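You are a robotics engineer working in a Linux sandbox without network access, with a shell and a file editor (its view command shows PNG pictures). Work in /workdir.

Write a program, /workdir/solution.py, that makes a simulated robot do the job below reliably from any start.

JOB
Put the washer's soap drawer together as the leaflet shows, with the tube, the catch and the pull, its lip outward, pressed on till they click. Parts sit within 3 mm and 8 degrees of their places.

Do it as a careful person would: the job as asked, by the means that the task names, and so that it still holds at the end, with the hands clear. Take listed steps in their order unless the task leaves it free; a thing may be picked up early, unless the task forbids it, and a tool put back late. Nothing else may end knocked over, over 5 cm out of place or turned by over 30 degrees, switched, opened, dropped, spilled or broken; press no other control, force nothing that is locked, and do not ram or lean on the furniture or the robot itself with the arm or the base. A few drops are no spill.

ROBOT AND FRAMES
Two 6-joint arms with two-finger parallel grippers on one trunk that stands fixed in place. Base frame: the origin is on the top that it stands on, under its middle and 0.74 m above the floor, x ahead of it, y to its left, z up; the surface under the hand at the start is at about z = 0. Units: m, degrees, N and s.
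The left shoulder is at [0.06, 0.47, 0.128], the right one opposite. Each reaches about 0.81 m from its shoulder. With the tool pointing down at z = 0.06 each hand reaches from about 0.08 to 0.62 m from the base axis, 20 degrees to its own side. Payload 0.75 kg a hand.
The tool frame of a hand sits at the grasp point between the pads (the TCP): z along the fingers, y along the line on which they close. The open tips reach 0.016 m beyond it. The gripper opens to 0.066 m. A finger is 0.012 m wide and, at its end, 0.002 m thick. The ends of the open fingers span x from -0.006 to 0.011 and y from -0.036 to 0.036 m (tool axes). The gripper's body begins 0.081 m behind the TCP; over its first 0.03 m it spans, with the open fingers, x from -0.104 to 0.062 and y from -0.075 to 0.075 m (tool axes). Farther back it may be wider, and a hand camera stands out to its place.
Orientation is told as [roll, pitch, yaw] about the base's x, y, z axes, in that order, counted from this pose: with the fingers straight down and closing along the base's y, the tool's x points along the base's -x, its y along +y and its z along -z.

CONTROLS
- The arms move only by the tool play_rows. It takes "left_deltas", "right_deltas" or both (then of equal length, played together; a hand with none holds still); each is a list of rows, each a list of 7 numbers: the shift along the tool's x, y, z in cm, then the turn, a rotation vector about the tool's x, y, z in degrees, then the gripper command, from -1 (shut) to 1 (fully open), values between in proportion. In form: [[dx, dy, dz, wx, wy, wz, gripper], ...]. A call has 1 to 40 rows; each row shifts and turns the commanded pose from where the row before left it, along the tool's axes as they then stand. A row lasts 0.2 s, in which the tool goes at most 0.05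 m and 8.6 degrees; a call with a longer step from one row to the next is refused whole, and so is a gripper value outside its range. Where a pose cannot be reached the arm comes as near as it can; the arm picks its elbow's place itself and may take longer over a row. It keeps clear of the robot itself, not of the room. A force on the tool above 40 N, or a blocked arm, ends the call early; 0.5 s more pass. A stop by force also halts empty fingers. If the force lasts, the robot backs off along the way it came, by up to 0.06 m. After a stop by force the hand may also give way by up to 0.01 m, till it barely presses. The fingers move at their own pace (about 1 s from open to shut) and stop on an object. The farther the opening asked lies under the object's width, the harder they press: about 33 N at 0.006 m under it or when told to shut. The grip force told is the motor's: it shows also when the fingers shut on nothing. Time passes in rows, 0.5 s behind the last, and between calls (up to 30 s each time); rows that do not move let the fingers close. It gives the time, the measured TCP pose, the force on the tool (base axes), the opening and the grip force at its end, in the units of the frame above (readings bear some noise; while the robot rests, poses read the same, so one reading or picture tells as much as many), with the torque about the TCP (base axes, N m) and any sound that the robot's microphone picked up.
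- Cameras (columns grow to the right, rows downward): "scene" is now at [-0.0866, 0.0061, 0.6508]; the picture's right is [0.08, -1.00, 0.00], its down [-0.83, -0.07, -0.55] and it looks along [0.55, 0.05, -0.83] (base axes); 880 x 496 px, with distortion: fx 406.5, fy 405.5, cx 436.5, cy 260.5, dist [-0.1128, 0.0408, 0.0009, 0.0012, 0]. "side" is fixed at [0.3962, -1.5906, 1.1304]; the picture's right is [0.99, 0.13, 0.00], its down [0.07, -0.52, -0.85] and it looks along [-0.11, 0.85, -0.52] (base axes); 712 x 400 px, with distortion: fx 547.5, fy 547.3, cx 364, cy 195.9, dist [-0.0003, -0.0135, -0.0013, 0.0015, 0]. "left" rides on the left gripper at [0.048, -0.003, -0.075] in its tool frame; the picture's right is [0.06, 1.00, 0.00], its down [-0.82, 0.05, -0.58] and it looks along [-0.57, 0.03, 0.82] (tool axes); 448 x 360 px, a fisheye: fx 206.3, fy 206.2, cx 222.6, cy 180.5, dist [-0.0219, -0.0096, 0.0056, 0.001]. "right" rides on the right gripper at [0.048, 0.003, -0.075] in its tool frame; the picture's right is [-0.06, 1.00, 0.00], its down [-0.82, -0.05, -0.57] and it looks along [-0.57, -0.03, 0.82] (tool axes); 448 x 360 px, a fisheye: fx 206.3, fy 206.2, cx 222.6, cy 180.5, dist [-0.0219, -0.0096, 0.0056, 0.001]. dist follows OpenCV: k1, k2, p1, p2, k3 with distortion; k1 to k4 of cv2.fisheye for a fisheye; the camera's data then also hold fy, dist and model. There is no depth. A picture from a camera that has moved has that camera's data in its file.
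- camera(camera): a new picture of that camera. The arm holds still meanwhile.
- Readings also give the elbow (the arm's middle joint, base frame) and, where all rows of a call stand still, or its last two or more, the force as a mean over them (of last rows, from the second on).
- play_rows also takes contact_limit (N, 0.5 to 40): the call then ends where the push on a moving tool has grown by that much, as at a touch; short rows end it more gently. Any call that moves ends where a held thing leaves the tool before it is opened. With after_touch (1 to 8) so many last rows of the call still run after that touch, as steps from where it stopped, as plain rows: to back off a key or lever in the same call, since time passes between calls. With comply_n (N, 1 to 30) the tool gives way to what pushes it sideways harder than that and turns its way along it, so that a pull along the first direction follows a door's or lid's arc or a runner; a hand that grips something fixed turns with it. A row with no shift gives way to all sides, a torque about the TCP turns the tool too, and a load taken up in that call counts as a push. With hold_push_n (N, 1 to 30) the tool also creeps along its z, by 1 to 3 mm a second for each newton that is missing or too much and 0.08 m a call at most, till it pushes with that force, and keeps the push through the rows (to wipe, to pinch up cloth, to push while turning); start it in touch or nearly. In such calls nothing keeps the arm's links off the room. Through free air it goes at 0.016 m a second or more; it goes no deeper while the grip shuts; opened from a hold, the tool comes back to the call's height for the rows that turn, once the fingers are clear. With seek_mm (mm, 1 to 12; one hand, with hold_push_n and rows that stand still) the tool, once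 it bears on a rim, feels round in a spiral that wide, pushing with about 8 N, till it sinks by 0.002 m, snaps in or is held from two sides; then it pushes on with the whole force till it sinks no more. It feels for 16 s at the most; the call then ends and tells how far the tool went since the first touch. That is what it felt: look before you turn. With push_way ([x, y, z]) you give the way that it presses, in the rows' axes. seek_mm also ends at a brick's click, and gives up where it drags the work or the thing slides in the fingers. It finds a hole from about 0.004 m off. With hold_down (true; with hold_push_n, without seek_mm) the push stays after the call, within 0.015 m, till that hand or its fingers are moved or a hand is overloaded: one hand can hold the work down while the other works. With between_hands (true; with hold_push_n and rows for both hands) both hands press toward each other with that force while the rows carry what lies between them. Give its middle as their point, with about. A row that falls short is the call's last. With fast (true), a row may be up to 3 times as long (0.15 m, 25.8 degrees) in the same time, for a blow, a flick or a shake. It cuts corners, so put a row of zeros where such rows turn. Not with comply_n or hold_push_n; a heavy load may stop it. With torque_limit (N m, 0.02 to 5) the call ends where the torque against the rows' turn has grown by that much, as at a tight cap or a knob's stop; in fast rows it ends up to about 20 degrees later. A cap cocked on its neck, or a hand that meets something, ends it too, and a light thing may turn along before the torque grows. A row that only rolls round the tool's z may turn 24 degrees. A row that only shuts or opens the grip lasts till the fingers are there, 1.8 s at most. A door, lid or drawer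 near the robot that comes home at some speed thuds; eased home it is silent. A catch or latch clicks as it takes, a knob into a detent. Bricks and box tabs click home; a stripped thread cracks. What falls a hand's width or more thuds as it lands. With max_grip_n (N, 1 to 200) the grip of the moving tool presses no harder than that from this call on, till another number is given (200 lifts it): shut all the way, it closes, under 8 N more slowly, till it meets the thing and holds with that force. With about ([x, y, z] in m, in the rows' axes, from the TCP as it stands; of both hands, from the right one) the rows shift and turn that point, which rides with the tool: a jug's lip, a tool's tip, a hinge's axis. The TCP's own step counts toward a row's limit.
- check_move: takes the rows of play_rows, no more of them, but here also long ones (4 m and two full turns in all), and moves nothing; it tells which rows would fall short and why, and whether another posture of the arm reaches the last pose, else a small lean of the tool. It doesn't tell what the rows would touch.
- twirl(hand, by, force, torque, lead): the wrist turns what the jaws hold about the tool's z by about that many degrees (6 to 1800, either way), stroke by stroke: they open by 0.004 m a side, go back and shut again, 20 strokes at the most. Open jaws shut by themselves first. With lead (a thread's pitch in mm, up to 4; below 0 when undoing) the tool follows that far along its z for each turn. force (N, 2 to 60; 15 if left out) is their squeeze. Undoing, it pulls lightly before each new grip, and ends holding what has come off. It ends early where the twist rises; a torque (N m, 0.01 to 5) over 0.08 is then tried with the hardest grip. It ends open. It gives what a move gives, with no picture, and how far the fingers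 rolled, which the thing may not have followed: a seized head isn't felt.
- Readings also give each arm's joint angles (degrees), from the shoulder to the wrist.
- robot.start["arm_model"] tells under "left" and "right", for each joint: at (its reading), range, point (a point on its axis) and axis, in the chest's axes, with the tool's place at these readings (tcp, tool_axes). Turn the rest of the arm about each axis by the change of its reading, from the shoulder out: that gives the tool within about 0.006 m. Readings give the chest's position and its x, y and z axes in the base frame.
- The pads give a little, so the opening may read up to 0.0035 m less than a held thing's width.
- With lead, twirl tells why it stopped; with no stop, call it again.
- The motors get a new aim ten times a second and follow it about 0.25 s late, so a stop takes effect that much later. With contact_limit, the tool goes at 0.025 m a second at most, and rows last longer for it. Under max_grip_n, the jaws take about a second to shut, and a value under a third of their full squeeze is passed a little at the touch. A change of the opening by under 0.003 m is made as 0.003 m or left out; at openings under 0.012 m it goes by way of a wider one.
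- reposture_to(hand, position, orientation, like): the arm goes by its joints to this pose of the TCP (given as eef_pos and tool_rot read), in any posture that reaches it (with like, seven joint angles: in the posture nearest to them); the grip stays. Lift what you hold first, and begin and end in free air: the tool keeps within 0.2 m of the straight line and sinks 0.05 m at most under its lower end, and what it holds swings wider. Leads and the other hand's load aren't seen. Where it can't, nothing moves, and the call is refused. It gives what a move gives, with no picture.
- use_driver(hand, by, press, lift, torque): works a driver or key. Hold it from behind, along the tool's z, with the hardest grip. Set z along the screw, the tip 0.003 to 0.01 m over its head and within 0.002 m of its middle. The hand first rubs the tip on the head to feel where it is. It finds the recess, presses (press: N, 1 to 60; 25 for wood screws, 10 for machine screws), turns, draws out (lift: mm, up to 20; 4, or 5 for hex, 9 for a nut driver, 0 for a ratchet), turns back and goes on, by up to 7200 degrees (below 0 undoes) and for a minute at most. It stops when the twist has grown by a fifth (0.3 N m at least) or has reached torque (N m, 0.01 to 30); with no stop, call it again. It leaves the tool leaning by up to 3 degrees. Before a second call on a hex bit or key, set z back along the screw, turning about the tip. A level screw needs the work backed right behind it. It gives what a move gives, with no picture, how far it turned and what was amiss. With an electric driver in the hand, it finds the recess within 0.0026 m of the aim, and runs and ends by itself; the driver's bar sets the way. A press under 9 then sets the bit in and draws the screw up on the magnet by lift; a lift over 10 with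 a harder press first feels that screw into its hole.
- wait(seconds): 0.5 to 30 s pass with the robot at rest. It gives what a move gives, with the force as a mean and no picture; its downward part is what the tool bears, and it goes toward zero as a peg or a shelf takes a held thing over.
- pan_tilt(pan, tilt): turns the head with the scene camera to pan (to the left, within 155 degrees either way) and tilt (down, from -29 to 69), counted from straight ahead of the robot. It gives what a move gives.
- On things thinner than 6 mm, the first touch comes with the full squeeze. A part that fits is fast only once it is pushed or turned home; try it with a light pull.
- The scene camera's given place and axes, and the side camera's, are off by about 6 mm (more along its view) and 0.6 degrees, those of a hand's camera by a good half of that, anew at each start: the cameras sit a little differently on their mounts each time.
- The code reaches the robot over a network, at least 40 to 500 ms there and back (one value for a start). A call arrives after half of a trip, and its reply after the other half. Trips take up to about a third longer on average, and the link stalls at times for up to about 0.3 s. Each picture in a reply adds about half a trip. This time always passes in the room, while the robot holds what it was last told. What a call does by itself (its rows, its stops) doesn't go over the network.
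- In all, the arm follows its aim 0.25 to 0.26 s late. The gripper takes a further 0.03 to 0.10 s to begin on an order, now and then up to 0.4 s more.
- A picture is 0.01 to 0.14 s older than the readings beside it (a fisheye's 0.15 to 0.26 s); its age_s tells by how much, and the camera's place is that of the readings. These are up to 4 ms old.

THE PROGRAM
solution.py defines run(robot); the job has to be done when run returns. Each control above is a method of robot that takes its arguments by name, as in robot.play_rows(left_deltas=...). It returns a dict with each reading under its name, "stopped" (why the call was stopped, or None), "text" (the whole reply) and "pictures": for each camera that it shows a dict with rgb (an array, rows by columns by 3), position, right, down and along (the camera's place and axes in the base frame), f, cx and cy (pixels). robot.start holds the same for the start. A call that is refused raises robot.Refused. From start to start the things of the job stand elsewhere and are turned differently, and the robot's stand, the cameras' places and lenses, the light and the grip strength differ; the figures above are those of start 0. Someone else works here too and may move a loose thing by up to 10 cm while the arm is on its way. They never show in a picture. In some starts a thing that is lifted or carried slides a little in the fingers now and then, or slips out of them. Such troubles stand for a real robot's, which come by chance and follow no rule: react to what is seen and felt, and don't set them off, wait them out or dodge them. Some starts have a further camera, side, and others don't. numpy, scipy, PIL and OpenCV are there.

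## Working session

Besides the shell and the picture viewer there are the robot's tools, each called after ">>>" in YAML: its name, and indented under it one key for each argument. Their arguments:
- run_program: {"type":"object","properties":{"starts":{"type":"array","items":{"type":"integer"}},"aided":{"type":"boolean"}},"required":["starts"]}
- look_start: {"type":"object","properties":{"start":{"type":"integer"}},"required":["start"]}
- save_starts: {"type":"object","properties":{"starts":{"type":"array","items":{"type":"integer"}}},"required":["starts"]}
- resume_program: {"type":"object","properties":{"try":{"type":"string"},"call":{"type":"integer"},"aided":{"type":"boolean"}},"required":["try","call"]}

Start 0 reads:
clock: 0.0
left_eef_pos: [0.3191, 0.3527, 0.2932]
left_tool_rot: [0.5, 0.9, 0.0]
left_ft_force: [-0.6, -0.1, 0.3]
left_torque: [-0.04, 0.0, -0.03]
left_gripper_width: 0.0661
left_finger_force: 0.0
left_joint angles: [24.4, -12.4, 0.0, 91.0, -0.1, 102.4, 24.4]
left_elbow: [0.055, 0.473, 0.4341]
right_eef_pos: [0.2879, -0.0029, 0.2206]
right_tool_rot: [-0.6, 0.3, 0.5]
right_ft_force: [-0.1, 0.7, 0.2]
right_torque: [-0.02, 0.04, -0.01]
right_gripper_width: 0.0661
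right_finger_force: 0.0
right_joint angles: [64.0, 40.7, 0.0, 29.0, 0.1, 111.0, 63.5]
right_elbow: [0.1658, -0.2539, 0.3169]
chest position: [-0.0, -0.0, 0.1279]
chest axes: [[1.0, -0.0002, 0.0], [0.0002, 1.0, 0.0], [0.0, 0.0, 1.0]]
head pan, tilt: [4.7, 56.6]
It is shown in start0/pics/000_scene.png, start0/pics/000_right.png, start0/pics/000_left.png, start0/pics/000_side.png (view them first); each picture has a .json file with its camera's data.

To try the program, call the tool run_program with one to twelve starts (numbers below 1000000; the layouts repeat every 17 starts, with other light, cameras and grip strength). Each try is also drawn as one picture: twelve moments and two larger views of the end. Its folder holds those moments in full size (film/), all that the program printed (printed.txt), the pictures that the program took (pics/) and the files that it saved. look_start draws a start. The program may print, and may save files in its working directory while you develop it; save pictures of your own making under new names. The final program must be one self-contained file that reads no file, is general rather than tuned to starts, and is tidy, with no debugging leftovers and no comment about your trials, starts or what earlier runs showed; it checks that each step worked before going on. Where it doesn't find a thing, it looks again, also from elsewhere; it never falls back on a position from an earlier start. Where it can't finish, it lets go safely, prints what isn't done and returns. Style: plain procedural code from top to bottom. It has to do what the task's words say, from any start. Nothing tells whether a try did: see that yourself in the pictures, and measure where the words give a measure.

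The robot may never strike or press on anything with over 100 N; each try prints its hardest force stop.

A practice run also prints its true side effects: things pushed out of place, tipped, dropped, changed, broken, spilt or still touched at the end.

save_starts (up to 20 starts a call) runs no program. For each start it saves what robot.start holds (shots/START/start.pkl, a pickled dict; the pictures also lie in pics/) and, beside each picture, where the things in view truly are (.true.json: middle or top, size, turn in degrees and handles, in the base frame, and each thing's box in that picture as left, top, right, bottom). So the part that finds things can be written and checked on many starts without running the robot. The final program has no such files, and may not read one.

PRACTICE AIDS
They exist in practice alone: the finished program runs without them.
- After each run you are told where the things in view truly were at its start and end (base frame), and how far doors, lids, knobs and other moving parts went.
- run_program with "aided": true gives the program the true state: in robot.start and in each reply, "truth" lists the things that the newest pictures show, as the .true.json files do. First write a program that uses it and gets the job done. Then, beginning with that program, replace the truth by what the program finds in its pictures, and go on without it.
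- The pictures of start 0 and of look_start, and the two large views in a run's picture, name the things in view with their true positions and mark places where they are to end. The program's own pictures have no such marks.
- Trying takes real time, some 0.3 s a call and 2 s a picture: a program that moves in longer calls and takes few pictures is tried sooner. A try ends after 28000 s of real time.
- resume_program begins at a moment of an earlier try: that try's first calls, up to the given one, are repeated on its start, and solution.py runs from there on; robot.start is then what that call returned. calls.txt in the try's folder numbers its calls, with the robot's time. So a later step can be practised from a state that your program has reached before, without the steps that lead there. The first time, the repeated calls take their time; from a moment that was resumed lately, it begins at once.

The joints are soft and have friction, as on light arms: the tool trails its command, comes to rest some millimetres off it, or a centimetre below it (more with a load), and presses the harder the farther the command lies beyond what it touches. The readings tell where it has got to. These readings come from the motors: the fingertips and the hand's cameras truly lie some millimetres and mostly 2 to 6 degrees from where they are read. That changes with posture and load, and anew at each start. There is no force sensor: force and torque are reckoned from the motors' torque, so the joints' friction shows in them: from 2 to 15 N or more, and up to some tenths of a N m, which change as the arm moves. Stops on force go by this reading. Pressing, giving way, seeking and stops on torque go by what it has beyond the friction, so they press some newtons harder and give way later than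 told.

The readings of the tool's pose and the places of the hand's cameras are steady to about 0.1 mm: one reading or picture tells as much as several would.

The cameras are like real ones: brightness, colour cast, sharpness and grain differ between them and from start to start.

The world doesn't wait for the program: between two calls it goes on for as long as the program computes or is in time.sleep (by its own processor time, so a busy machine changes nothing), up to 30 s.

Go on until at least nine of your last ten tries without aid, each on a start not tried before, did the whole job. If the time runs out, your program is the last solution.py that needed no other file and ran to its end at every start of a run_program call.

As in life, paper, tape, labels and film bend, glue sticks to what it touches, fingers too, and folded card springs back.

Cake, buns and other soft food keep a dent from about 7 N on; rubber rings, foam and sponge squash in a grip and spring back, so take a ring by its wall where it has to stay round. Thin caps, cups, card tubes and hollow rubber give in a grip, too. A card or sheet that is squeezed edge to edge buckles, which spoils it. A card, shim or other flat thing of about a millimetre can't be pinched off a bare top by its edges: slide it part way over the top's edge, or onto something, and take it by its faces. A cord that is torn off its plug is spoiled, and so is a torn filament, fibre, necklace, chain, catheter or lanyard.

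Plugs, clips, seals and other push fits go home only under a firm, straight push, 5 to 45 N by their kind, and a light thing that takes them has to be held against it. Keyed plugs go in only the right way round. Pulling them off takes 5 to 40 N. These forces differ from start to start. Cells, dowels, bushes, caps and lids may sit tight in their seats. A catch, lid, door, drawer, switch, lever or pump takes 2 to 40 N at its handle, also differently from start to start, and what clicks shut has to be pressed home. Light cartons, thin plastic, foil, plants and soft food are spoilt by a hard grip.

```bash
cd /workdir; ls -laR . | head -50; cat start0/pics/*.json; nproc; python3 -V
```

```text
.:
total 16
drwxr-xr-x  4 agent agent 4096 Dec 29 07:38 .
drwxr-xr-x 22 root  root  4096 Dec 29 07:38 ..
drwxr-xr-x  2 agent agent 4096 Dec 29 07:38 pics
drwxr-xr-x  3 agent agent 4096 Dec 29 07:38 start0

./pics:
total 8
drwxr-xr-x 2 agent agent 4096 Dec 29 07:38 .
drwxr-xr-x 4 agent agent 4096 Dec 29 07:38 ..

./start0:
total 12
drwxr-xr-x 3 agent agent 4096 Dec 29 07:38 .
drwxr-xr-x 4 agent agent 4096 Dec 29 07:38 ..
drwxr-xr-x 2 agent agent 4096 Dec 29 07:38 pics

./start0/pics:
total 1468
drwxr-xr-x 2 agent agent   4096 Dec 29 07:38 .
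drwxr-xr-x 3 agent agent   4096 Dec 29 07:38 ..
-rw-r--r-- 1 agent agent    273 Jan  1  1970 000_left.json
-rw-r--r-- 1 agent agent 232198 Jan  1  1970 000_left.png
-rw-r--r-- 1 agent agent    274 Jan  1  1970 000_right.json
-rw-r--r-- 1 agent agent 236003 Jan  1  1970 000_right.png
-rw-r--r-- 1 agent agent    277 Jan  1  1970 000_scene.json
-rw-r--r-- 1 agent agent 548281 Jan  1  1970 000_scene.png
-rw-r--r-- 1 agent agent    278 Jan  1  1970 000_side.json
-rw-r--r-- 1 agent agent 455826 Jan  1  1970 000_side.png
{"position": [0.2731, 0.3486, 0.3687], "right": [-0.0605, 0.9981, 0.0104], "down": [0.8253, 0.0441, 0.563], "along": [0.5614, 0.0426, -0.8265], "f": 206.3, "cx": 222.6, "cy": 180.5, "fy": 206.2, "dist": [-0.0219, -0.0096, 0.0056, 0.001], "model": "fisheye", "age_s": 0.233}{"position": [0.2404, 0.0003, 0.2951], "right": [0.0506, 0.9987, -0.0104], "down": [0.8201, -0.0356, 0.5712], "along": [0.57, -0.0374, -0.8207], "f": 206.3, "cx": 222.6, "cy": 180.5, "fy": 206.2, "dist": [-0.0219, -0.0096, 0.0056, 0.001], "model": "fisheye", "age_s": 0.213}{"position": [-0.0866, 0.0061, 0.6508], "right": [0.0819, -0.9966, 0.0], "down": [-0.8317, -0.0683, -0.5511], "along": [0.5492, 0.0451, -0.8345], "f": 406.5, "cx": 436.5, "cy": 260.5, "fy": 405.5, "dist": [-0.1128, 0.0408, 0.0009, 0.0012, 0], "model": "radial", "age_s": 0.046}{"position": [0.3962, -1.5906, 1.1304], "right": [0.9915, 0.1303, 0.0], "down": [0.0679, -0.5168, -0.8534], "along": [-0.1112, 0.8461, -0.5212], "f": 547.5, "cx": 364.0, "cy": 195.9, "fy": 547.3, "dist": [-0.0003, -0.0135, -0.0013, 0.0015, 0], "model": "radial", "age_s": 0.124}2
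Python 3.13.15
```

View /workdir/start0/pics/000_scene.png

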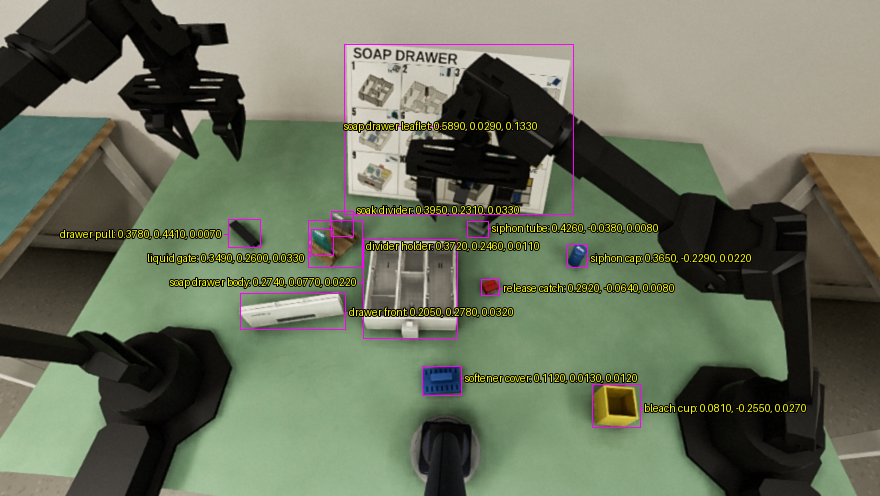

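View /workdir/start0/pics/000_right.png

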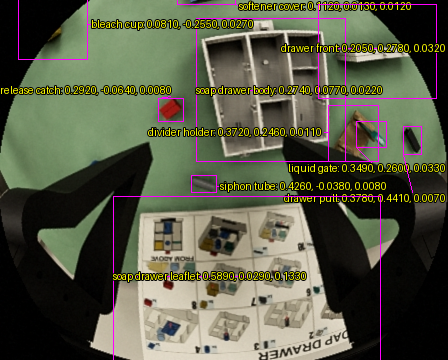

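View /workdir/start0/pics/000_left.png

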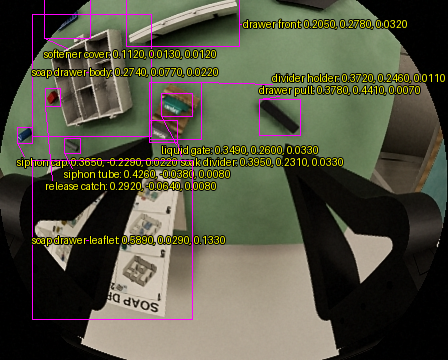

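View /workdir/start0/pics/000_side.png

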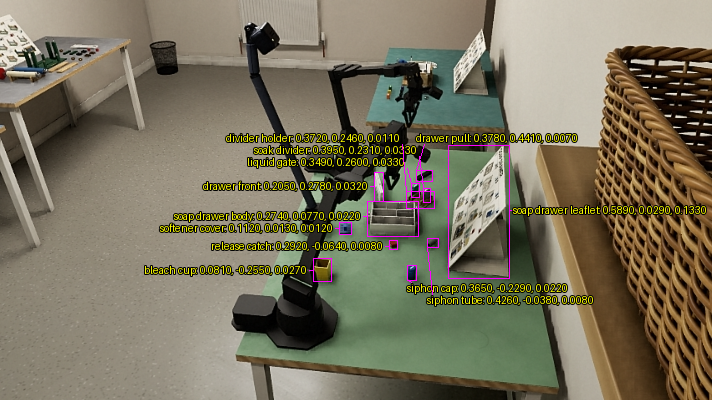

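>>> save_starts:
  starts: [0,1,2,3,4,5,6,7,8,9,10,11,12,13,14,15,16]

```text
shots/0: start.pkl, pics/000_scene.true.json, pics/000_right.true.json, pics/000_left.true.json, pics/000_side.true.json
shots/1: start.pkl, pics/000_scene.true.json, pics/000_right.true.json, pics/000_left.true.json, pics/000_side.true.json
shots/2: start.pkl, pics/000_scene.true.json, pics/000_right.true.json, pics/000_left.true.json, pics/000_side.true.json
shots/3: start.pkl, pics/000_scene.true.json, pics/000_right.true.json, pics/000_left.true.json, pics/000_side.true.json
shots/4: start.pkl, pics/000_scene.true.json, pics/000_right.true.json, pics/000_left.true.json, pics/000_side.true.json
shots/5: start.pkl, pics/000_scene.true.json, pics/000_right.true.json, pics/000_left.true.json, pics/000_side.true.json
shots/6: start.pkl, pics/000_scene.true.json, pics/000_right.true.json, pics/000_left.true.json, pics/000_side.true.json
shots/7: start.pkl, pics/000_scene.true.json, pics/000_right.true.json, pics/000_left.true.json, pics/000_side.true.json
shots/8: start.pkl, pics/000_scene.true.json, pics/000_right.true.json, pics/000_left.true.json, pics/000_side.true.json
shots/9: start.pkl, pics/000_scene.true.json, pics/000_right.true.json, pics/000_left.true.json, pics/000_side.true.json
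shots/10: start.pkl, pics/000_scene.true.json, pics/000_right.true.json, pics/000_left.true.json, pics/000_side.true.json
shots/11: start.pkl, pics/000_scene.true.json, pics/000_right.true.json, pics/000_left.true.json, pics/000_side.true.json
shots/12: start.pkl, pics/000_scene.true.json, pics/000_right.true.json, pics/000_left.true.json, pics/000_side.true.json
shots/13: start.pkl, pics/000_scene.true.json, pics/000_right.true.json, pics/000_left.true.json, pics/000_side.true.json
shots/14: start.pkl, pics/000_scene.true.json, pics/000_right.true.json, pics/000_left.true.json
shots/15: start.pkl, pics/000_scene.true.json, pics/000_right.true.json, pics/000_left.true.json, pics/000_side.true.json
shots/16: start.pkl, pics/000_scene.true.json, pics/000_right.true.json, pics/000_left.true.json, pics/000_side.true.json
```

>>> look_start:
  start: 1

```text
clock: 0.0
left_eef_pos: [0.3325, 0.1194, 0.2186]
left_tool_rot: [1.0, 0.8, -0.3]
left_ft_force: [-0.2, 0.0, 0.1]
left_torque: [-0.02, -0.01, 0.0]
left_gripper_width: 0.066
left_finger_force: 0.1
left_joint angles: [52.1, 18.0, 0.0, 67.4, 0.0, 95.8, 51.9]
left_elbow: [0.152, 0.352, 0.395]
right_eef_pos: [0.3273, -0.1318, 0.2193]
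right_tool_rot: [-1.0, 0.7, 0.4]
right_ft_force: [-0.6, -0.2, 0.3]
right_torque: [0.0, -0.02, -0.01]
right_gripper_width: 0.066
right_finger_force: 0.0
right_joint angles: [51.7, 15.2, 0.0, 71.6, -0.1, 94.5, 51.3]
right_elbow: [0.144, -0.3631, 0.402]
chest position: [0.0001, -0.0, 0.1279]
chest axes: [[1.0, -0.0002, 0.0], [0.0002, 1.0, 0.0], [0.0, 0.0, 1.0]]
head pan, tilt: [12.1, 63.7]
pictures: runs/002_start1/pics/000_scene.png, runs/002_start1/pics/000_right.png, runs/002_start1/pics/000_left.png, runs/002_start1/pics/000_side.png
```

```bash
cd /workdir; ls shots/0 shots/0/pics; python3 -c "
import json,pickle
d=json.load(open('shots/0/pics/000_scene.true.json'))
print(json.dumps(d)[:6000])
s=pickle.load(open('shots/0/start.pkl','rb'))
for k,v in s.items():
    if k=='pictures':
        for c,p in v.items(): print(c,{a:(b if a!='rgb' else b.shape) for a,b in p.items()})
    else: print(k,':',v)
"; pip list 2>/dev/null; free -g
```

```text
shots/0:
pics
start.pkl

shots/0/pics:
000_left.json
000_left.png
000_left.true.json
000_right.json
000_right.png
000_right.true.json
000_scene.json
000_scene.png
000_scene.true.json
000_side.json
000_side.png
000_side.true.json
{"time_s": 0.0, "things": [{"name": "soap drawer body", "centre": [0.274, 0.077, 0.022], "size": [0.156, 0.183, 0.044], "yaw": 94.0, "tilt": 0, "foot_top_z": [0.0, 0.044], "box": [363, 239, 457, 338]}, {"name": "siphon cap", "centre": [0.365, -0.229, 0.022], "size": [0.025, 0.025, 0.044], "yaw": 48.0, "tilt": 0, "foot_top_z": [0.0, 0.044], "box": [567, 244, 587, 267]}, {"name": "softener cover", "centre": [0.112, 0.013, 0.012], "size": [0.043, 0.061, 0.024], "yaw": 8.0, "tilt": 0, "foot_top_z": [0.0, 0.024], "box": [422, 366, 461, 395]}, {"name": "liquid gate", "centre": [0.349, 0.26, 0.033], "size": [0.047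, 0.012, 0.056], "yaw": -122.0, "tilt": 2, "foot_top_z": [0.005, 0.061], "box": [311, 229, 333, 255]}, {"name": "soak divider", "centre": [0.395, 0.231, 0.033], "size": [0.047, 0.012, 0.056], "yaw": -122.0, "tilt": 2, "foot_top_z": [0.005, 0.061], "box": [331, 211, 353, 236]}, {"name": "bleach cup", "centre": [0.081, -0.255, 0.027], "size": [0.047, 0.047, 0.054], "yaw": 88.0, "tilt": 0, "foot_top_z": [0.0, 0.054], "box": [592, 384, 640, 427]}, {"name": "drawer front", "centre": [0.205, 0.278, 0.032], "size": [0.168, 0.014, 0.063], "yaw": -76.0, "tilt": 0, "foot_top_z": [0.0, 0.063], "box": [240, 293, 345, 329]}, {"name": "siphon tube", "centre": [0.426, -0.038, 0.008], "size": [0.015, 0.015, 0.04], "yaw": 58.0, "tilt": 90, "foot_top_z": [0.0, 0.015], "box": [467, 221, 488, 237]}, {"name": "release catch", "centre": [0.292, -0.064, 0.008], "size": [0.026, 0.015, 0.02], "yaw": -63.0, "tilt": 90, "foot_top_z": [0.0, 0.015], "box": [481, 279, 499, 295]}, {"name": "drawer pull", "centre": [0.378, 0.441, 0.007], "size": [0.084, 0.02, 0.014], "yaw": -127.0, "tilt": 0, "foot_top_z": [0.0, 0.014], "box": [228, 219, 260, 247]}, {"name": "divider holder", "centre": [0.372, 0.246, 0.011], "size": [0.064, 0.09, 0.022], "yaw": -122.0, "tilt": 0, "foot_top_z": [0.0, 0.022], "box": [308, 220, 362, 267]}, {"name": "soap drawer leaflet", "centre": [0.589, 0.029, 0.133], "size": [0.42, 0.193, 0.265], "yaw": -94.0, "tilt": 0, "foot_top_z": [0.0, 0.265], "box": [344, 44, 573, 214]}]}
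stopped : None
text : clock: 0.0
left_eef_pos: [0.3191, 0.3527, 0.2932]
left_tool_rot: [0.5, 0.9, 0.0]
left_ft_force: [-0.6, -0.1, 0.3]
left_torque: [-0.04, 0.0, -0.03]
left_gripper_width: 0.0661
left_finger_force: 0.0
left_joint angles: [24.4, -12.4, 0.0, 91.0, -0.1, 102.4, 24.4]
left_elbow: [0.055, 0.473, 0.4341]
right_eef_pos: [0.2879, -0.0029, 0.2206]
right_tool_rot: [-0.6, 0.3, 0.5]
right_ft_force: [-0.1, 0.7, 0.2]
right_torque: [-0.02, 0.04, -0.01]
right_gripper_width: 0.0661
right_finger_force: 0.0
right_joint angles: [64.0, 40.7, 0.0, 29.0, 0.1, 111.0, 63.5]
right_elbow: [0.1658, -0.2539, 0.3169]
chest position: [-0.0, -0.0, 0.1279]
chest axes: [[1.0, -0.0002, 0.0], [0.0002, 1.0, 0.0], [0.0, 0.0, 1.0]]
head pan, tilt: [4.7, 56.6]
clock : 0.0
left_eef_pos : [0.3191, 0.3527, 0.2932]
left_tool_rot : [0.5, 0.9, 0.0]
left_ft_force : [-0.6, -0.1, 0.3]
left_torque : [-0.04, 0.0, -0.03]
left_gripper_width : 0.0661
left_finger_force : 0.0
left_joint angles : [24.4, -12.4, 0.0, 91.0, -0.1, 102.4, 24.4]
left_elbow : [0.055, 0.473, 0.4341]
right_eef_pos : [0.2879, -0.0029, 0.2206]
right_tool_rot : [-0.6, 0.3, 0.5]
right_ft_force : [-0.1, 0.7, 0.2]
right_torque : [-0.02, 0.04, -0.01]
right_gripper_width : 0.0661
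right_finger_force : 0.0
right_joint angles : [64.0, 40.7, 0.0, 29.0, 0.1, 111.0, 63.5]
right_elbow : [0.1658, -0.2539, 0.3169]
chest position : [-0.0, -0.0, 0.1279]
chest axes : [[1.0, -0.0002, 0.0], [0.0002, 1.0, 0.0], [0.0, 0.0, 1.0]]
head pan, tilt : [4.7, 56.6]
scene {'position': array([-0.0866,  0.0061,  0.6508]), 'right': array([ 0.0819, -0.9966,  0.    ]), 'down': array([-0.8317, -0.0683, -0.5511]), 'along': array([ 0.5492,  0.0451, -0.8345]), 'f': 406.5, 'cx': 436.5, 'cy': 260.5, 'fy': 405.5, 'dist': array([-0.1128,  0.0408,  0.0009,  0.0012,  0.    ]), 'model': 'radial', 'age_s': 0.046, 'rgb': (496, 880, 3)}
right {'position': array([0.2404, 0.0003, 0.2951]), 'right': array([ 0.0506,  0.9987, -0.0104]), 'down': array([ 0.8201, -0.0356,  0.5712]), 'along': array([ 0.57  , -0.0374, -0.8207]), 'f': 206.3, 'cx': 222.6, 'cy': 180.5, 'fy': 206.2, 'dist': array([-0.0219, -0.0096,  0.0056,  0.001 ]), 'model': 'fisheye', 'age_s': 0.213, 'rgb': (360, 448, 3)}
left {'position': array([0.2731, 0.3486, 0.3687]), 'right': array([-0.0605,  0.9981,  0.0104]), 'down': array([0.8253, 0.0441, 0.563 ]), 'along': array([ 0.5614,  0.0426, -0.8265]), 'f': 206.3, 'cx': 222.6, 'cy': 180.5, 'fy': 206.2, 'dist': array([-0.0219, -0.0096,  0.0056,  0.001 ]), 'model': 'fisheye', 'age_s': 0.233, 'rgb': (360, 448, 3)}
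side {'position': array([ 0.3962, -1.5906,  1.1304]), 'right': array([0.9915, 0.1303, 0.    ]), 'down': array([ 0.0679, -0.5168, -0.8534]), 'along': array([-0.1112,  0.8461, -0.5212]), 'f': 547.5, 'cx': 364.0, 'cy': 195.9, 'fy': 547.3, 'dist': array([-0.0003, -0.0135, -0.0013,  0.0015,  0.    ]), 'model': 'radial', 'age_s': 0.124, 'rgb': (400, 712, 3)}
arm_model : {'left': {'at': [24.45, -12.37, 0.0, 91.04, -0.11, 102.39, 24.36], 'range': [[-175.0, 175.0], [-104.0, 70.0], [0.0, 0.0], [2.0, 178.0], [-175.0, 175.0], [-105.0, 126.0], [-175.0, 175.0]], 'point': [[0.06, 0.47, -0.048], [0.06, 0.47, 0.0], [0.06, 0.47, 0.0], [0.0544, 0.4725, 0.3058], [0.2329, 0.3914, 0.3451], [0.3222, 0.3508, 0.3648], [0.3205, 0.3518, 0.26]], 'axis': [[0.0, 0.0, -1.0], [0.4138, 0.9103, 0.0], [0.0, 0.0, 0.0], [0.4138, 0.9103, 0.0], [-0.8926, 0.4058, -0.1965], [0.4135, 0.9105, 0.0019], [0.0161, -0.0094, 0.9998]], 'slides': [False, False, False, False, False, False, False], 'tcp': [0.3191, 0.3527, 0.1651], 'tool_axes': [[-0.9999, 0.0002, 0.0153], [0.0003, 1.0, 0.0094], [-0.0153, 0.0094, -0.9998]]}, 'right': {'at': [64.0, 40.71, 0.0, 29.03, 0.05, 110.95, 63.49], 'range': [[-175.0, 175.0], [-104.0, 70.0], [0.0, 0.0], [2.0, 178.0], [-175.0, 175.0], [-105.0, 126.0], [-175.0, 175.0]], 'point': [[0.06, -0.47, -0.048], [0.06, -0.47, 0.0], [0.06, -0.47, 0.0], [0.1656, -0.2536, 0.1886], [0.2478, -0.0849, 0.2579], [0.2889, -0.0006, 0.2925], [0.2883, -0.0017, 0.1878]], 'axis': [[0.0, 0.0, 1.0], [-0.8988, 0.4383, 0.0], [0.0, 0.0, 0.0], [-0.8988, 0.4383, 0.0], [0.4112, 0.8432, 0.3464], [-0.899, 0.438, 0.0009], [-0.0061, -0.0104, -0.9999]], 'slides': [False, False, False, False, False, False, False], 'tcp': [0.2878, -0.0027, 0.0928], 'tool_axes': [[-1.0, -0.0084, 0.0054], [-0.0084, 0.9999, -0.0104], [-0.0053, -0.0104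, -0.9999]]}}
               total        used        free      shared  buff/cache   available
Mem:               3           0           3           0           0           3
Swap:              0           0           0
```

View /workdir/shots/1/pics/000_scene.png

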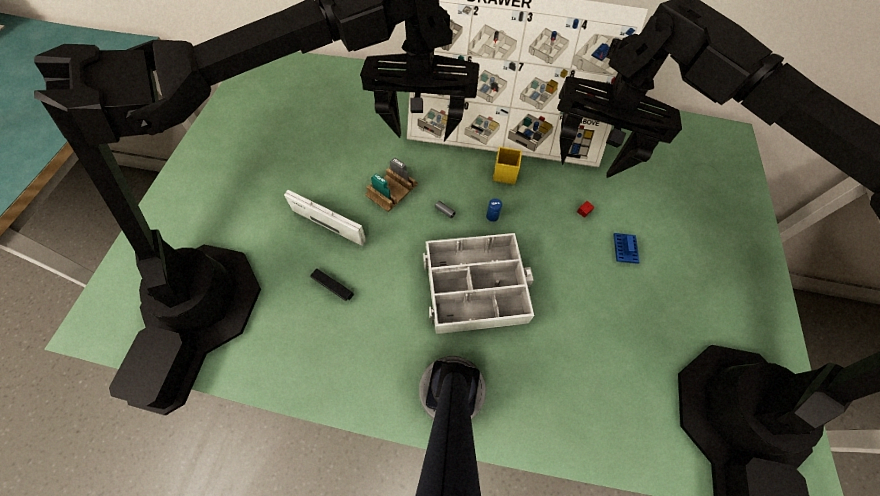

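```bash
cd /workdir; python3 -c "
import json
for i in range(17):
    T={}
    for c in ['scene','right','left','side']:
        try: d=json.load(open(f'shots/{i}/pics/000_{c}.true.json'))
        except: continue
        for t in d['things']: T[t['name']]=t
    print('---',i)
    for n,t in T.items(): print('  ',n.ljust(22),t['centre'],t['size'],t['yaw'],t['tilt'],{k:v for k,v in t.items() if k not in ('name','centre','size','yaw','tilt','box','foot_top_z')} or '')
"; python3 -c "
import cv2,numpy,scipy,PIL;print(cv2.__version__,numpy.__version__,scipy.__version__,PIL.__version__)
import importlib
for m in ['torch','sklearn','matplotlib','numba','skimage','mujoco']:
    try: importlib.import_module(m);print(m,'yes')
    except Exception as e: print(m,'no')
"; which gcc g++ cc
python3 -c "
import cv2,numpy as np
ims=[cv2.imread(f'/workdir/shots/{i}/pics/000_scene.png') for i in range(17)]
for k in range(3):
    s=ims[k*6:k*6+6]
    while len(s)<6: s.append(np.zeros_like(s[0]))
    cv2.imwrite(f'/workdir/pics/m{k}.png',np.vstack([np.hstack(s[j*2:j*2+2]) for j in range(3)]))
"
```

```text
--- 0
   soap drawer body       [0.274, 0.077, 0.022] [0.156, 0.183, 0.044] 94.0 0 
   siphon cap             [0.365, -0.229, 0.022] [0.025, 0.025, 0.044] 48.0 0 
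   softener cover         [0.112, 0.013, 0.012] [0.043, 0.061, 0.024] 8.0 0 
   liquid gate            [0.349, 0.26, 0.033] [0.047, 0.012, 0.056] -122.0 2 
   soak divider           [0.395, 0.231, 0.033] [0.047, 0.012, 0.056] -122.0 2 
   bleach cup             [0.081, -0.255, 0.027] [0.047, 0.047, 0.054] 88.0 0 
   drawer front           [0.205, 0.278, 0.032] [0.168, 0.014, 0.063] -76.0 0 
   siphon tube            [0.426, -0.038, 0.008] [0.015, 0.015, 0.04] 58.0 90 
   release catch          [0.292, -0.064, 0.008] [0.026, 0.015, 0.02] -63.0 90 
   drawer pull            [0.378, 0.441, 0.007] [0.084, 0.02, 0.014] -127.0 0 
   divider holder         [0.372, 0.246, 0.011] [0.064, 0.09, 0.022] -122.0 0 
   soap drawer leaflet    [0.589, 0.029, 0.133] [0.42, 0.193, 0.265] -94.0 0 
--- 1
   soap drawer body       [0.19, -0.012, 0.022] [0.156, 0.183, 0.044] -162.0 0 
   siphon cap             [0.344, -0.016, 0.022] [0.025, 0.025, 0.044] -70.0 0 
   softener cover         [0.327, -0.279, 0.012] [0.043, 0.061, 0.024] -85.0 0 
   liquid gate            [0.341, 0.205, 0.033] [0.047, 0.012, 0.056] -118.0 2 
   soak divider           [0.388, 0.18, 0.033] [0.047, 0.012, 0.056] -118.0 2 
   bleach cup             [0.454, -0.027, 0.027] [0.047, 0.047, 0.054] 0.0 0 
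   drawer front           [0.256, 0.292, 0.032] [0.168, 0.014, 0.063] -107.0 0 
   siphon tube            [0.335, 0.077, 0.008] [0.015, 0.015, 0.04] 62.0 90 
   release catch          [0.397, -0.196, 0.008] [0.026, 0.015, 0.02] -37.0 90 
   drawer pull            [0.135, 0.242, 0.007] [0.084, 0.02, 0.014] -112.0 0 
   divider holder         [0.365, 0.193, 0.011] [0.064, 0.09, 0.022] -118.0 0 
   soap drawer leaflet    [0.607, -0.01, 0.133] [0.42, 0.193, 0.265] -88.0 0 
--- 2
   soap drawer body       [0.341, 0.064, 0.022] [0.156, 0.183, 0.044] -67.0 0 
   siphon cap             [0.325, -0.342, 0.022] [0.025, 0.025, 0.044] 159.0 0 
   softener cover         [0.128, -0.019, 0.012] [0.043, 0.061, 0.024] -40.0 0 
   liquid gate            [0.292, 0.238, 0.033] [0.047, 0.012, 0.056] -85.0 2 
   soak divider           [0.345, 0.243, 0.033] [0.047, 0.012, 0.056] -85.0 2 
   bleach cup             [0.297, -0.09, 0.027] [0.047, 0.047, 0.054] 24.0 0 
   drawer front           [0.107, 0.201, 0.032] [0.168, 0.014, 0.063] -83.0 0 
   siphon tube            [0.215, -0.105, 0.008] [0.015, 0.015, 0.04] -130.0 90 
   release catch          [0.047, -0.193, 0.008] [0.026, 0.015, 0.02] 79.0 90 
   drawer pull            [0.441, 0.239, 0.007] [0.084, 0.02, 0.014] 114.0 0 
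   divider holder         [0.319, 0.241, 0.011] [0.064, 0.09, 0.022] -85.0 0 
   soap drawer leaflet    [0.614, 0.035, 0.133] [0.42, 0.193, 0.265] -84.0 0 
--- 3
   soap drawer body       [0.32, -0.039, 0.022] [0.156, 0.183, 0.044] 91.0 0 
   siphon cap             [0.33, -0.376, 0.022] [0.025, 0.025, 0.044] -31.0 0 
   softener cover         [0.382, -0.281, 0.012] [0.043, 0.061, 0.024] -133.0 0 
   liquid gate            [0.346, 0.13, 0.033] [0.047, 0.012, 0.056] -99.0 2 
   soak divider           [0.399, 0.121, 0.033] [0.047, 0.012, 0.056] -99.0 2 
   bleach cup             [0.219, -0.253, 0.027] [0.047, 0.047, 0.054] 120.0 0 
   drawer front           [0.232, 0.197, 0.032] [0.168, 0.014, 0.063] -73.0 0 
   siphon tube            [0.19, -0.171, 0.008] [0.015, 0.015, 0.04] 144.0 90 
   release catch          [0.47, -0.354, 0.008] [0.026, 0.015, 0.02] 9.0 90 
   drawer pull            [0.122, 0.069, 0.007] [0.084, 0.02, 0.014] -92.0 0 
   divider holder         [0.372, 0.126, 0.011] [0.064, 0.09, 0.022] -99.0 0 
   soap drawer leaflet    [0.587, -0.063, 0.133] [0.42, 0.193, 0.265] -88.0 0 
--- 4
   soap drawer body       [0.188, -0.068, 0.022] [0.156, 0.183, 0.044] -61.0 0 
   siphon cap             [0.342, 0.0, 0.022] [0.025, 0.025, 0.044] -118.0 0 
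   softener cover         [0.121, -0.274, 0.012] [0.043, 0.061, 0.024] 82.0 0 
   liquid gate            [0.251, 0.137, 0.033] [0.047, 0.012, 0.056] -85.0 2 
   soak divider           [0.304, 0.142, 0.033] [0.047, 0.012, 0.056] -85.0 2 
   bleach cup             [0.417, -0.073, 0.027] [0.047, 0.047, 0.054] -37.0 0 
   drawer front           [0.183, 0.251, 0.032] [0.168, 0.014, 0.063] -85.0 0 
   siphon tube            [0.251, -0.223, 0.008] [0.015, 0.015, 0.04] 40.0 90 
   release catch          [0.374, -0.225, 0.008] [0.026, 0.015, 0.02] 25.0 90 
   drawer pull            [-0.021, 0.167, 0.007] [0.084, 0.02, 0.014] 62.0 0 
   divider holder         [0.278, 0.14, 0.011] [0.064, 0.09, 0.022] -85.0 0 
   soap drawer leaflet    [0.578, -0.053, 0.133] [0.42, 0.193, 0.265] -91.0 0 
--- 5
   soap drawer body       [0.154, -0.039, 0.022] [0.156, 0.183, 0.044] 93.0 0 
   siphon cap             [0.053, -0.205, 0.022] [0.025, 0.025, 0.044] 111.0 0 
   softener cover         [0.271, -0.247, 0.012] [0.043, 0.061, 0.024] -110.0 0 
   liquid gate            [0.283, 0.039, 0.033] [0.047, 0.012, 0.056] -90.0 2 
   soak divider           [0.336, 0.039, 0.033] [0.047, 0.012, 0.056] -90.0 2 
   bleach cup             [0.392, -0.321, 0.027] [0.047, 0.047, 0.054] -67.0 0 
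   drawer front           [0.059, 0.146, 0.032] [0.168, 0.014, 0.063] -85.0 0 
   siphon tube            [0.182, -0.226, 0.008] [0.015, 0.015, 0.04] 109.0 90 
   release catch          [0.04, -0.289, 0.008] [0.026, 0.015, 0.02] -68.0 90 
   drawer pull            [0.241, 0.275, 0.007] [0.084, 0.02, 0.014] -117.0 0 
   soap drawer leaflet    [0.5, 0.067, 0.133] [0.42, 0.193, 0.265] -91.0 0 
--- 6
   soap drawer body       [0.28, 0.027, 0.022] [0.156, 0.183, 0.044] -8.0 0 
   siphon cap             [0.379, -0.219, 0.022] [0.025, 0.025, 0.044] -172.0 0 
   softener cover         [0.163, -0.236, 0.012] [0.043, 0.061, 0.024] 179.0 0 
   liquid gate            [0.341, 0.239, 0.033] [0.047, 0.012, 0.056] -96.0 2 
   soak divider           [0.394, 0.233, 0.033] [0.047, 0.012, 0.056] -96.0 2 
   bleach cup             [0.413, -0.305, 0.027] [0.047, 0.047, 0.054] 14.0 0 
   drawer front           [0.115, 0.171, 0.032] [0.168, 0.014, 0.063] -115.0 0 
   siphon tube            [0.278, -0.104, 0.008] [0.015, 0.015, 0.04] 165.0 90 
   release catch          [0.433, -0.122, 0.008] [0.026, 0.015, 0.02] -89.0 90 
   drawer pull            [0.236, 0.369, 0.007] [0.084, 0.02, 0.014] 141.0 0 
   divider holder         [0.367, 0.236, 0.011] [0.064, 0.09, 0.022] -96.0 0 
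   soap drawer leaflet    [0.571, 0.154, 0.133] [0.42, 0.193, 0.265] -102.0 0 
--- 7
   soap drawer body       [0.3, 0.062, 0.022] [0.156, 0.183, 0.044] 63.0 0 
   siphon cap             [0.156, -0.104, 0.022] [0.025, 0.025, 0.044] -48.0 0 
   softener cover         [0.406, -0.13, 0.012] [0.043, 0.061, 0.024] -82.0 0 
   liquid gate            [0.352, 0.271, 0.033] [0.047, 0.012, 0.056] -88.0 2 
   soak divider           [0.406, 0.273, 0.033] [0.047, 0.012, 0.056] -88.0 2 
   bleach cup             [0.239, -0.205, 0.027] [0.047, 0.047, 0.054] -87.0 0 
   drawer front           [0.248, 0.291, 0.032] [0.168, 0.014, 0.063] -107.0 0 
   siphon tube            [0.336, -0.143, 0.008] [0.015, 0.015, 0.04] 136.0 90 
   release catch          [0.401, -0.33, 0.008] [0.026, 0.015, 0.02] 112.0 90 
   drawer pull            [0.228, 0.406, 0.007] [0.084, 0.02, 0.014] -178.0 0 
   divider holder         [0.379, 0.272, 0.011] [0.064, 0.09, 0.022] -88.0 0 
   soap drawer leaflet    [0.6, -0.069, 0.133] [0.42, 0.193, 0.265] -96.0 0 
--- 8
   soap drawer body       [0.259, -0.006, 0.022] [0.156, 0.183, 0.044] 67.0 0 
   siphon cap             [0.139, -0.176, 0.022] [0.025, 0.025, 0.044] 83.0 0 
   softener cover         [0.176, -0.283, 0.012] [0.043, 0.061, 0.024] -160.0 0 
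   liquid gate            [0.25, 0.177, 0.033] [0.047, 0.012, 0.056] -70.0 2 
   soak divider           [0.3, 0.196, 0.033] [0.047, 0.012, 0.056] -70.0 2 
   bleach cup             [0.074, -0.143, 0.027] [0.047, 0.047, 0.054] -37.0 0 
   drawer front           [0.175, 0.257, 0.032] [0.168, 0.014, 0.063] -100.0 0 
   siphon tube            [0.255, -0.222, 0.008] [0.015, 0.015, 0.04] 140.0 90 
   release catch          [0.374, -0.168, 0.008] [0.026, 0.015, 0.02] 72.0 90 
   drawer pull            [0.033, 0.128, 0.007] [0.084, 0.02, 0.014] 41.0 0 
   divider holder         [0.275, 0.186, 0.011] [0.064, 0.09, 0.022] -70.0 0 
   soap drawer leaflet    [0.531, 0.088, 0.133] [0.42, 0.193, 0.265] -98.0 0 
--- 9
   soap drawer body       [0.367, -0.059, 0.022] [0.156, 0.183, 0.044] 101.0 0 
   siphon cap             [0.177, -0.043, 0.022] [0.025, 0.025, 0.044] 67.0 0 
   softener cover         [0.04, -0.274, 0.012] [0.043, 0.061, 0.024] 35.0 0 
   liquid gate            [0.354, 0.131, 0.033] [0.047, 0.012, 0.056] -93.0 2 
   soak divider           [0.408, 0.128, 0.033] [0.047, 0.012, 0.056] -93.0 2 
   bleach cup             [0.371, -0.233, 0.027] [0.047, 0.047, 0.054] -46.0 0 
   drawer front           [0.14, 0.097, 0.032] [0.168, 0.014, 0.063] -53.0 0 
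   siphon tube            [0.258, -0.282, 0.008] [0.015, 0.015, 0.04] -97.0 90 
   release catch          [0.152, -0.257, 0.008] [0.026, 0.015, 0.02] -139.0 90 
   drawer pull            [0.358, 0.361, 0.007] [0.084, 0.02, 0.014] 42.0 0 
   divider holder         [0.381, 0.129, 0.011] [0.064, 0.09, 0.022] -93.0 0 
   soap drawer leaflet    [0.625, -0.052, 0.133] [0.42, 0.193, 0.265] -94.0 0 
--- 10
   soap drawer body       [0.287, -0.032, 0.022] [0.156, 0.183, 0.044] -16.0 0 
   siphon cap             [0.36, -0.191, 0.022] [0.025, 0.025, 0.044] -42.0 0 
   softener cover         [0.23, -0.31, 0.012] [0.043, 0.061, 0.024] -69.0 0 
   liquid gate            [0.3, 0.234, 0.033] [0.047, 0.012, 0.056] -103.0 2 
   soak divider           [0.352, 0.221, 0.033] [0.047, 0.012, 0.056] -103.0 2 
   bleach cup             [0.12, -0.104, 0.027] [0.047, 0.047, 0.054] 1.0 0 
   drawer front           [0.093, 0.222, 0.032] [0.168, 0.014, 0.063] -78.0 0 
   siphon tube            [0.114, 0.004, 0.008] [0.015, 0.015, 0.04] -137.0 90 
   release catch          [0.122, -0.206, 0.008] [0.026, 0.015, 0.02] -20.0 90 
   drawer pull            [0.244, 0.395, 0.007] [0.084, 0.02, 0.014] 172.0 0 
   divider holder         [0.326, 0.227, 0.011] [0.064, 0.09, 0.022] -103.0 0 
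   soap drawer leaflet    [0.552, -0.026, 0.133] [0.42, 0.193, 0.265] -78.0 0 
--- 11
   soap drawer body       [0.228, 0.014, 0.022] [0.156, 0.183, 0.044] -40.0 0 
   siphon cap             [0.379, -0.172, 0.022] [0.025, 0.025, 0.044] 14.0 0 
   softener cover         [0.253, -0.248, 0.012] [0.043, 0.061, 0.024] 99.0 0 
   liquid gate            [0.271, 0.226, 0.033] [0.047, 0.012, 0.056] -89.0 2 
   soak divider           [0.324, 0.228, 0.033] [0.047, 0.012, 0.056] -89.0 2 
   bleach cup             [0.42, -0.026, 0.027] [0.047, 0.047, 0.054] -51.0 0 
   drawer front           [0.167, 0.234, 0.032] [0.168, 0.014, 0.063] -110.0 0 
   siphon tube            [0.164, -0.161, 0.008] [0.015, 0.015, 0.04] -83.0 90 
   release catch          [0.448, -0.097, 0.008] [0.026, 0.015, 0.02] -52.0 90 
   drawer pull            [0.265, 0.364, 0.007] [0.084, 0.02, 0.014] -150.0 0 
   divider holder         [0.297, 0.227, 0.011] [0.064, 0.09, 0.022] -89.0 0 
   soap drawer leaflet    [0.608, -0.103, 0.133] [0.42, 0.193, 0.265] -84.0 0 
--- 12
   soap drawer body       [0.3, 0.067, 0.022] [0.156, 0.183, 0.044] -95.0 0 
   siphon cap             [0.178, -0.264, 0.022] [0.025, 0.025, 0.044] 57.0 0 
   softener cover         [0.401, -0.129, 0.012] [0.043, 0.061, 0.024] 26.0 0 
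   liquid gate            [0.355, 0.265, 0.033] [0.047, 0.012, 0.056] -126.0 2 
   soak divider           [0.399, 0.234, 0.033] [0.047, 0.012, 0.056] -126.0 2 
   bleach cup             [0.12, -0.006, 0.027] [0.047, 0.047, 0.054] 47.0 0 
   drawer front           [0.131, 0.203, 0.032] [0.168, 0.014, 0.063] -89.0 0 
   siphon tube            [0.271, -0.099, 0.008] [0.015, 0.015, 0.04] 56.0 90 
   release catch          [0.257, -0.207, 0.008] [0.026, 0.015, 0.02] 89.0 90 
   drawer pull            [0.391, 0.409, 0.007] [0.084, 0.02, 0.014] 137.0 0 
   divider holder         [0.377, 0.249, 0.011] [0.064, 0.09, 0.022] -126.0 0 
   soap drawer leaflet    [0.6, 0.002, 0.133] [0.42, 0.193, 0.265] -86.0 0 
--- 13
   soap drawer body       [0.261, 0.001, 0.022] [0.156, 0.183, 0.044] -91.0 0 
   siphon cap             [0.277, -0.122, 0.022] [0.025, 0.025, 0.044] 90.0 0 
   softener cover         [0.266, -0.348, 0.012] [0.043, 0.061, 0.024] 153.0 0 
   liquid gate            [0.325, 0.177, 0.033] [0.047, 0.012, 0.056] -71.0 2 
   soak divider           [0.376, 0.195, 0.033] [0.047, 0.012, 0.056] -71.0 2 
   bleach cup             [0.354, -0.291, 0.027] [0.047, 0.047, 0.054] 147.0 0 
   drawer front           [0.19, 0.247, 0.032] [0.168, 0.014, 0.063] -61.0 0 
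   siphon tube            [0.106, -0.149, 0.008] [0.015, 0.015, 0.04] 24.0 90 
   release catch          [0.091, -0.056, 0.008] [0.026, 0.015, 0.02] -89.0 90 
   drawer pull            [0.329, 0.393, 0.007] [0.084, 0.02, 0.014] 37.0 0 
   divider holder         [0.351, 0.186, 0.011] [0.064, 0.09, 0.022] -71.0 0 
   soap drawer leaflet    [0.579, -0.012, 0.133] [0.42, 0.193, 0.265] -78.0 0 
--- 14
   soap drawer body       [0.29, 0.039, 0.022] [0.156, 0.183, 0.044] 81.0 0 
   siphon cap             [0.079, -0.15, 0.022] [0.025, 0.025, 0.044] 5.0 0 
   softener cover         [0.407, -0.202, 0.012] [0.043, 0.061, 0.024] 105.0 0 
   liquid gate            [0.248, 0.181, 0.033] [0.047, 0.012, 0.056] -85.0 2 
   soak divider           [0.302, 0.186, 0.033] [0.047, 0.012, 0.056] -85.0 2 
   bleach cup             [0.289, -0.134, 0.027] [0.047, 0.047, 0.054] -74.0 0 
   drawer front           [0.186, 0.277, 0.032] [0.168, 0.014, 0.063] -80.0 0 
   siphon tube            [0.253, -0.262, 0.008] [0.015, 0.015, 0.04] 122.0 90 
   release catch          [0.21, -0.199, 0.008] [0.026, 0.015, 0.02] 138.0 90 
   drawer pull            [0.122, 0.16, 0.007] [0.084, 0.02, 0.014] -174.0 0 
   soap drawer leaflet    [0.584, -0.051, 0.133] [0.42, 0.193, 0.265] -93.0 0 
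   divider holder         [0.275, 0.184, 0.011] [0.064, 0.09, 0.022] -85.0 0 
--- 15
   soap drawer body       [0.26, -0.006, 0.022] [0.156, 0.183, 0.044] 86.0 0 
   siphon cap             [0.043, -0.095, 0.022] [0.025, 0.025, 0.044] -35.0 0 
   softener cover         [0.196, -0.315, 0.012] [0.043, 0.061, 0.024] 26.0 0 
   liquid gate            [0.316, 0.181, 0.033] [0.047, 0.012, 0.056] -112.0 2 
   soak divider           [0.366, 0.161, 0.033] [0.047, 0.012, 0.056] -112.0 2 
   bleach cup             [0.25, -0.171, 0.027] [0.047, 0.047, 0.054] 78.0 0 
   drawer front           [0.125, 0.09, 0.032] [0.168, 0.014, 0.063] -94.0 0 
   siphon tube            [0.281, -0.248, 0.008] [0.015, 0.015, 0.04] 174.0 90 
   release catch          [0.176, -0.172, 0.008] [0.026, 0.015, 0.02] 41.0 90 
   drawer pull            [0.4, 0.299, 0.007] [0.084, 0.02, 0.014] -29.0 0 
   divider holder         [0.341, 0.171, 0.011] [0.064, 0.09, 0.022] -112.0 0 
   soap drawer leaflet    [0.563, -0.05, 0.133] [0.42, 0.193, 0.265] -95.0 0 
--- 16
   soap drawer body       [0.276, -0.081, 0.022] [0.156, 0.183, 0.044] -104.0 0 
   siphon cap             [0.276, -0.255, 0.022] [0.025, 0.025, 0.044] -114.0 0 
   softener cover         [0.341, -0.36, 0.012] [0.043, 0.061, 0.024] -48.0 0 
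   liquid gate            [0.34, 0.131, 0.033] [0.047, 0.012, 0.056] -86.0 2 
   soak divider           [0.394, 0.135, 0.033] [0.047, 0.012, 0.056] -86.0 2 
   bleach cup             [0.362, -0.272, 0.027] [0.047, 0.047, 0.054] -150.0 0 
   drawer front           [0.211, 0.133, 0.032] [0.168, 0.014, 0.063] -52.0 0 
   siphon tube            [0.218, -0.253, 0.008] [0.015, 0.015, 0.04] -42.0 90 
   release catch          [0.296, -0.486, 0.008] [0.026, 0.015, 0.02] 43.0 90 
   drawer pull            [0.381, 0.292, 0.007] [0.084, 0.02, 0.014] -124.0 0 
   divider holder         [0.367, 0.133, 0.011] [0.064, 0.09, 0.022] -86.0 0 
   soap drawer leaflet    [0.58, -0.016, 0.133] [0.42, 0.193, 0.265] -81.0 0 
4.12.0 2.3.5 1.16.1 12.3.0
torch no
sklearn no
matplotlib no
numba no
skimage no
mujoco yeswhich: no gcc in (/usr/local/sbin:/usr/local/bin:/usr/sbin:/usr/bin:/sbin:/bin)
which: no g++ in (/usr/local/sbin:/usr/local/bin:/usr/sbin:/usr/bin:/sbin:/bin)
which: no cc in (/usr/local/sbin:/usr/local/bin:/usr/sbin:/usr/bin:/sbin:/bin)
```

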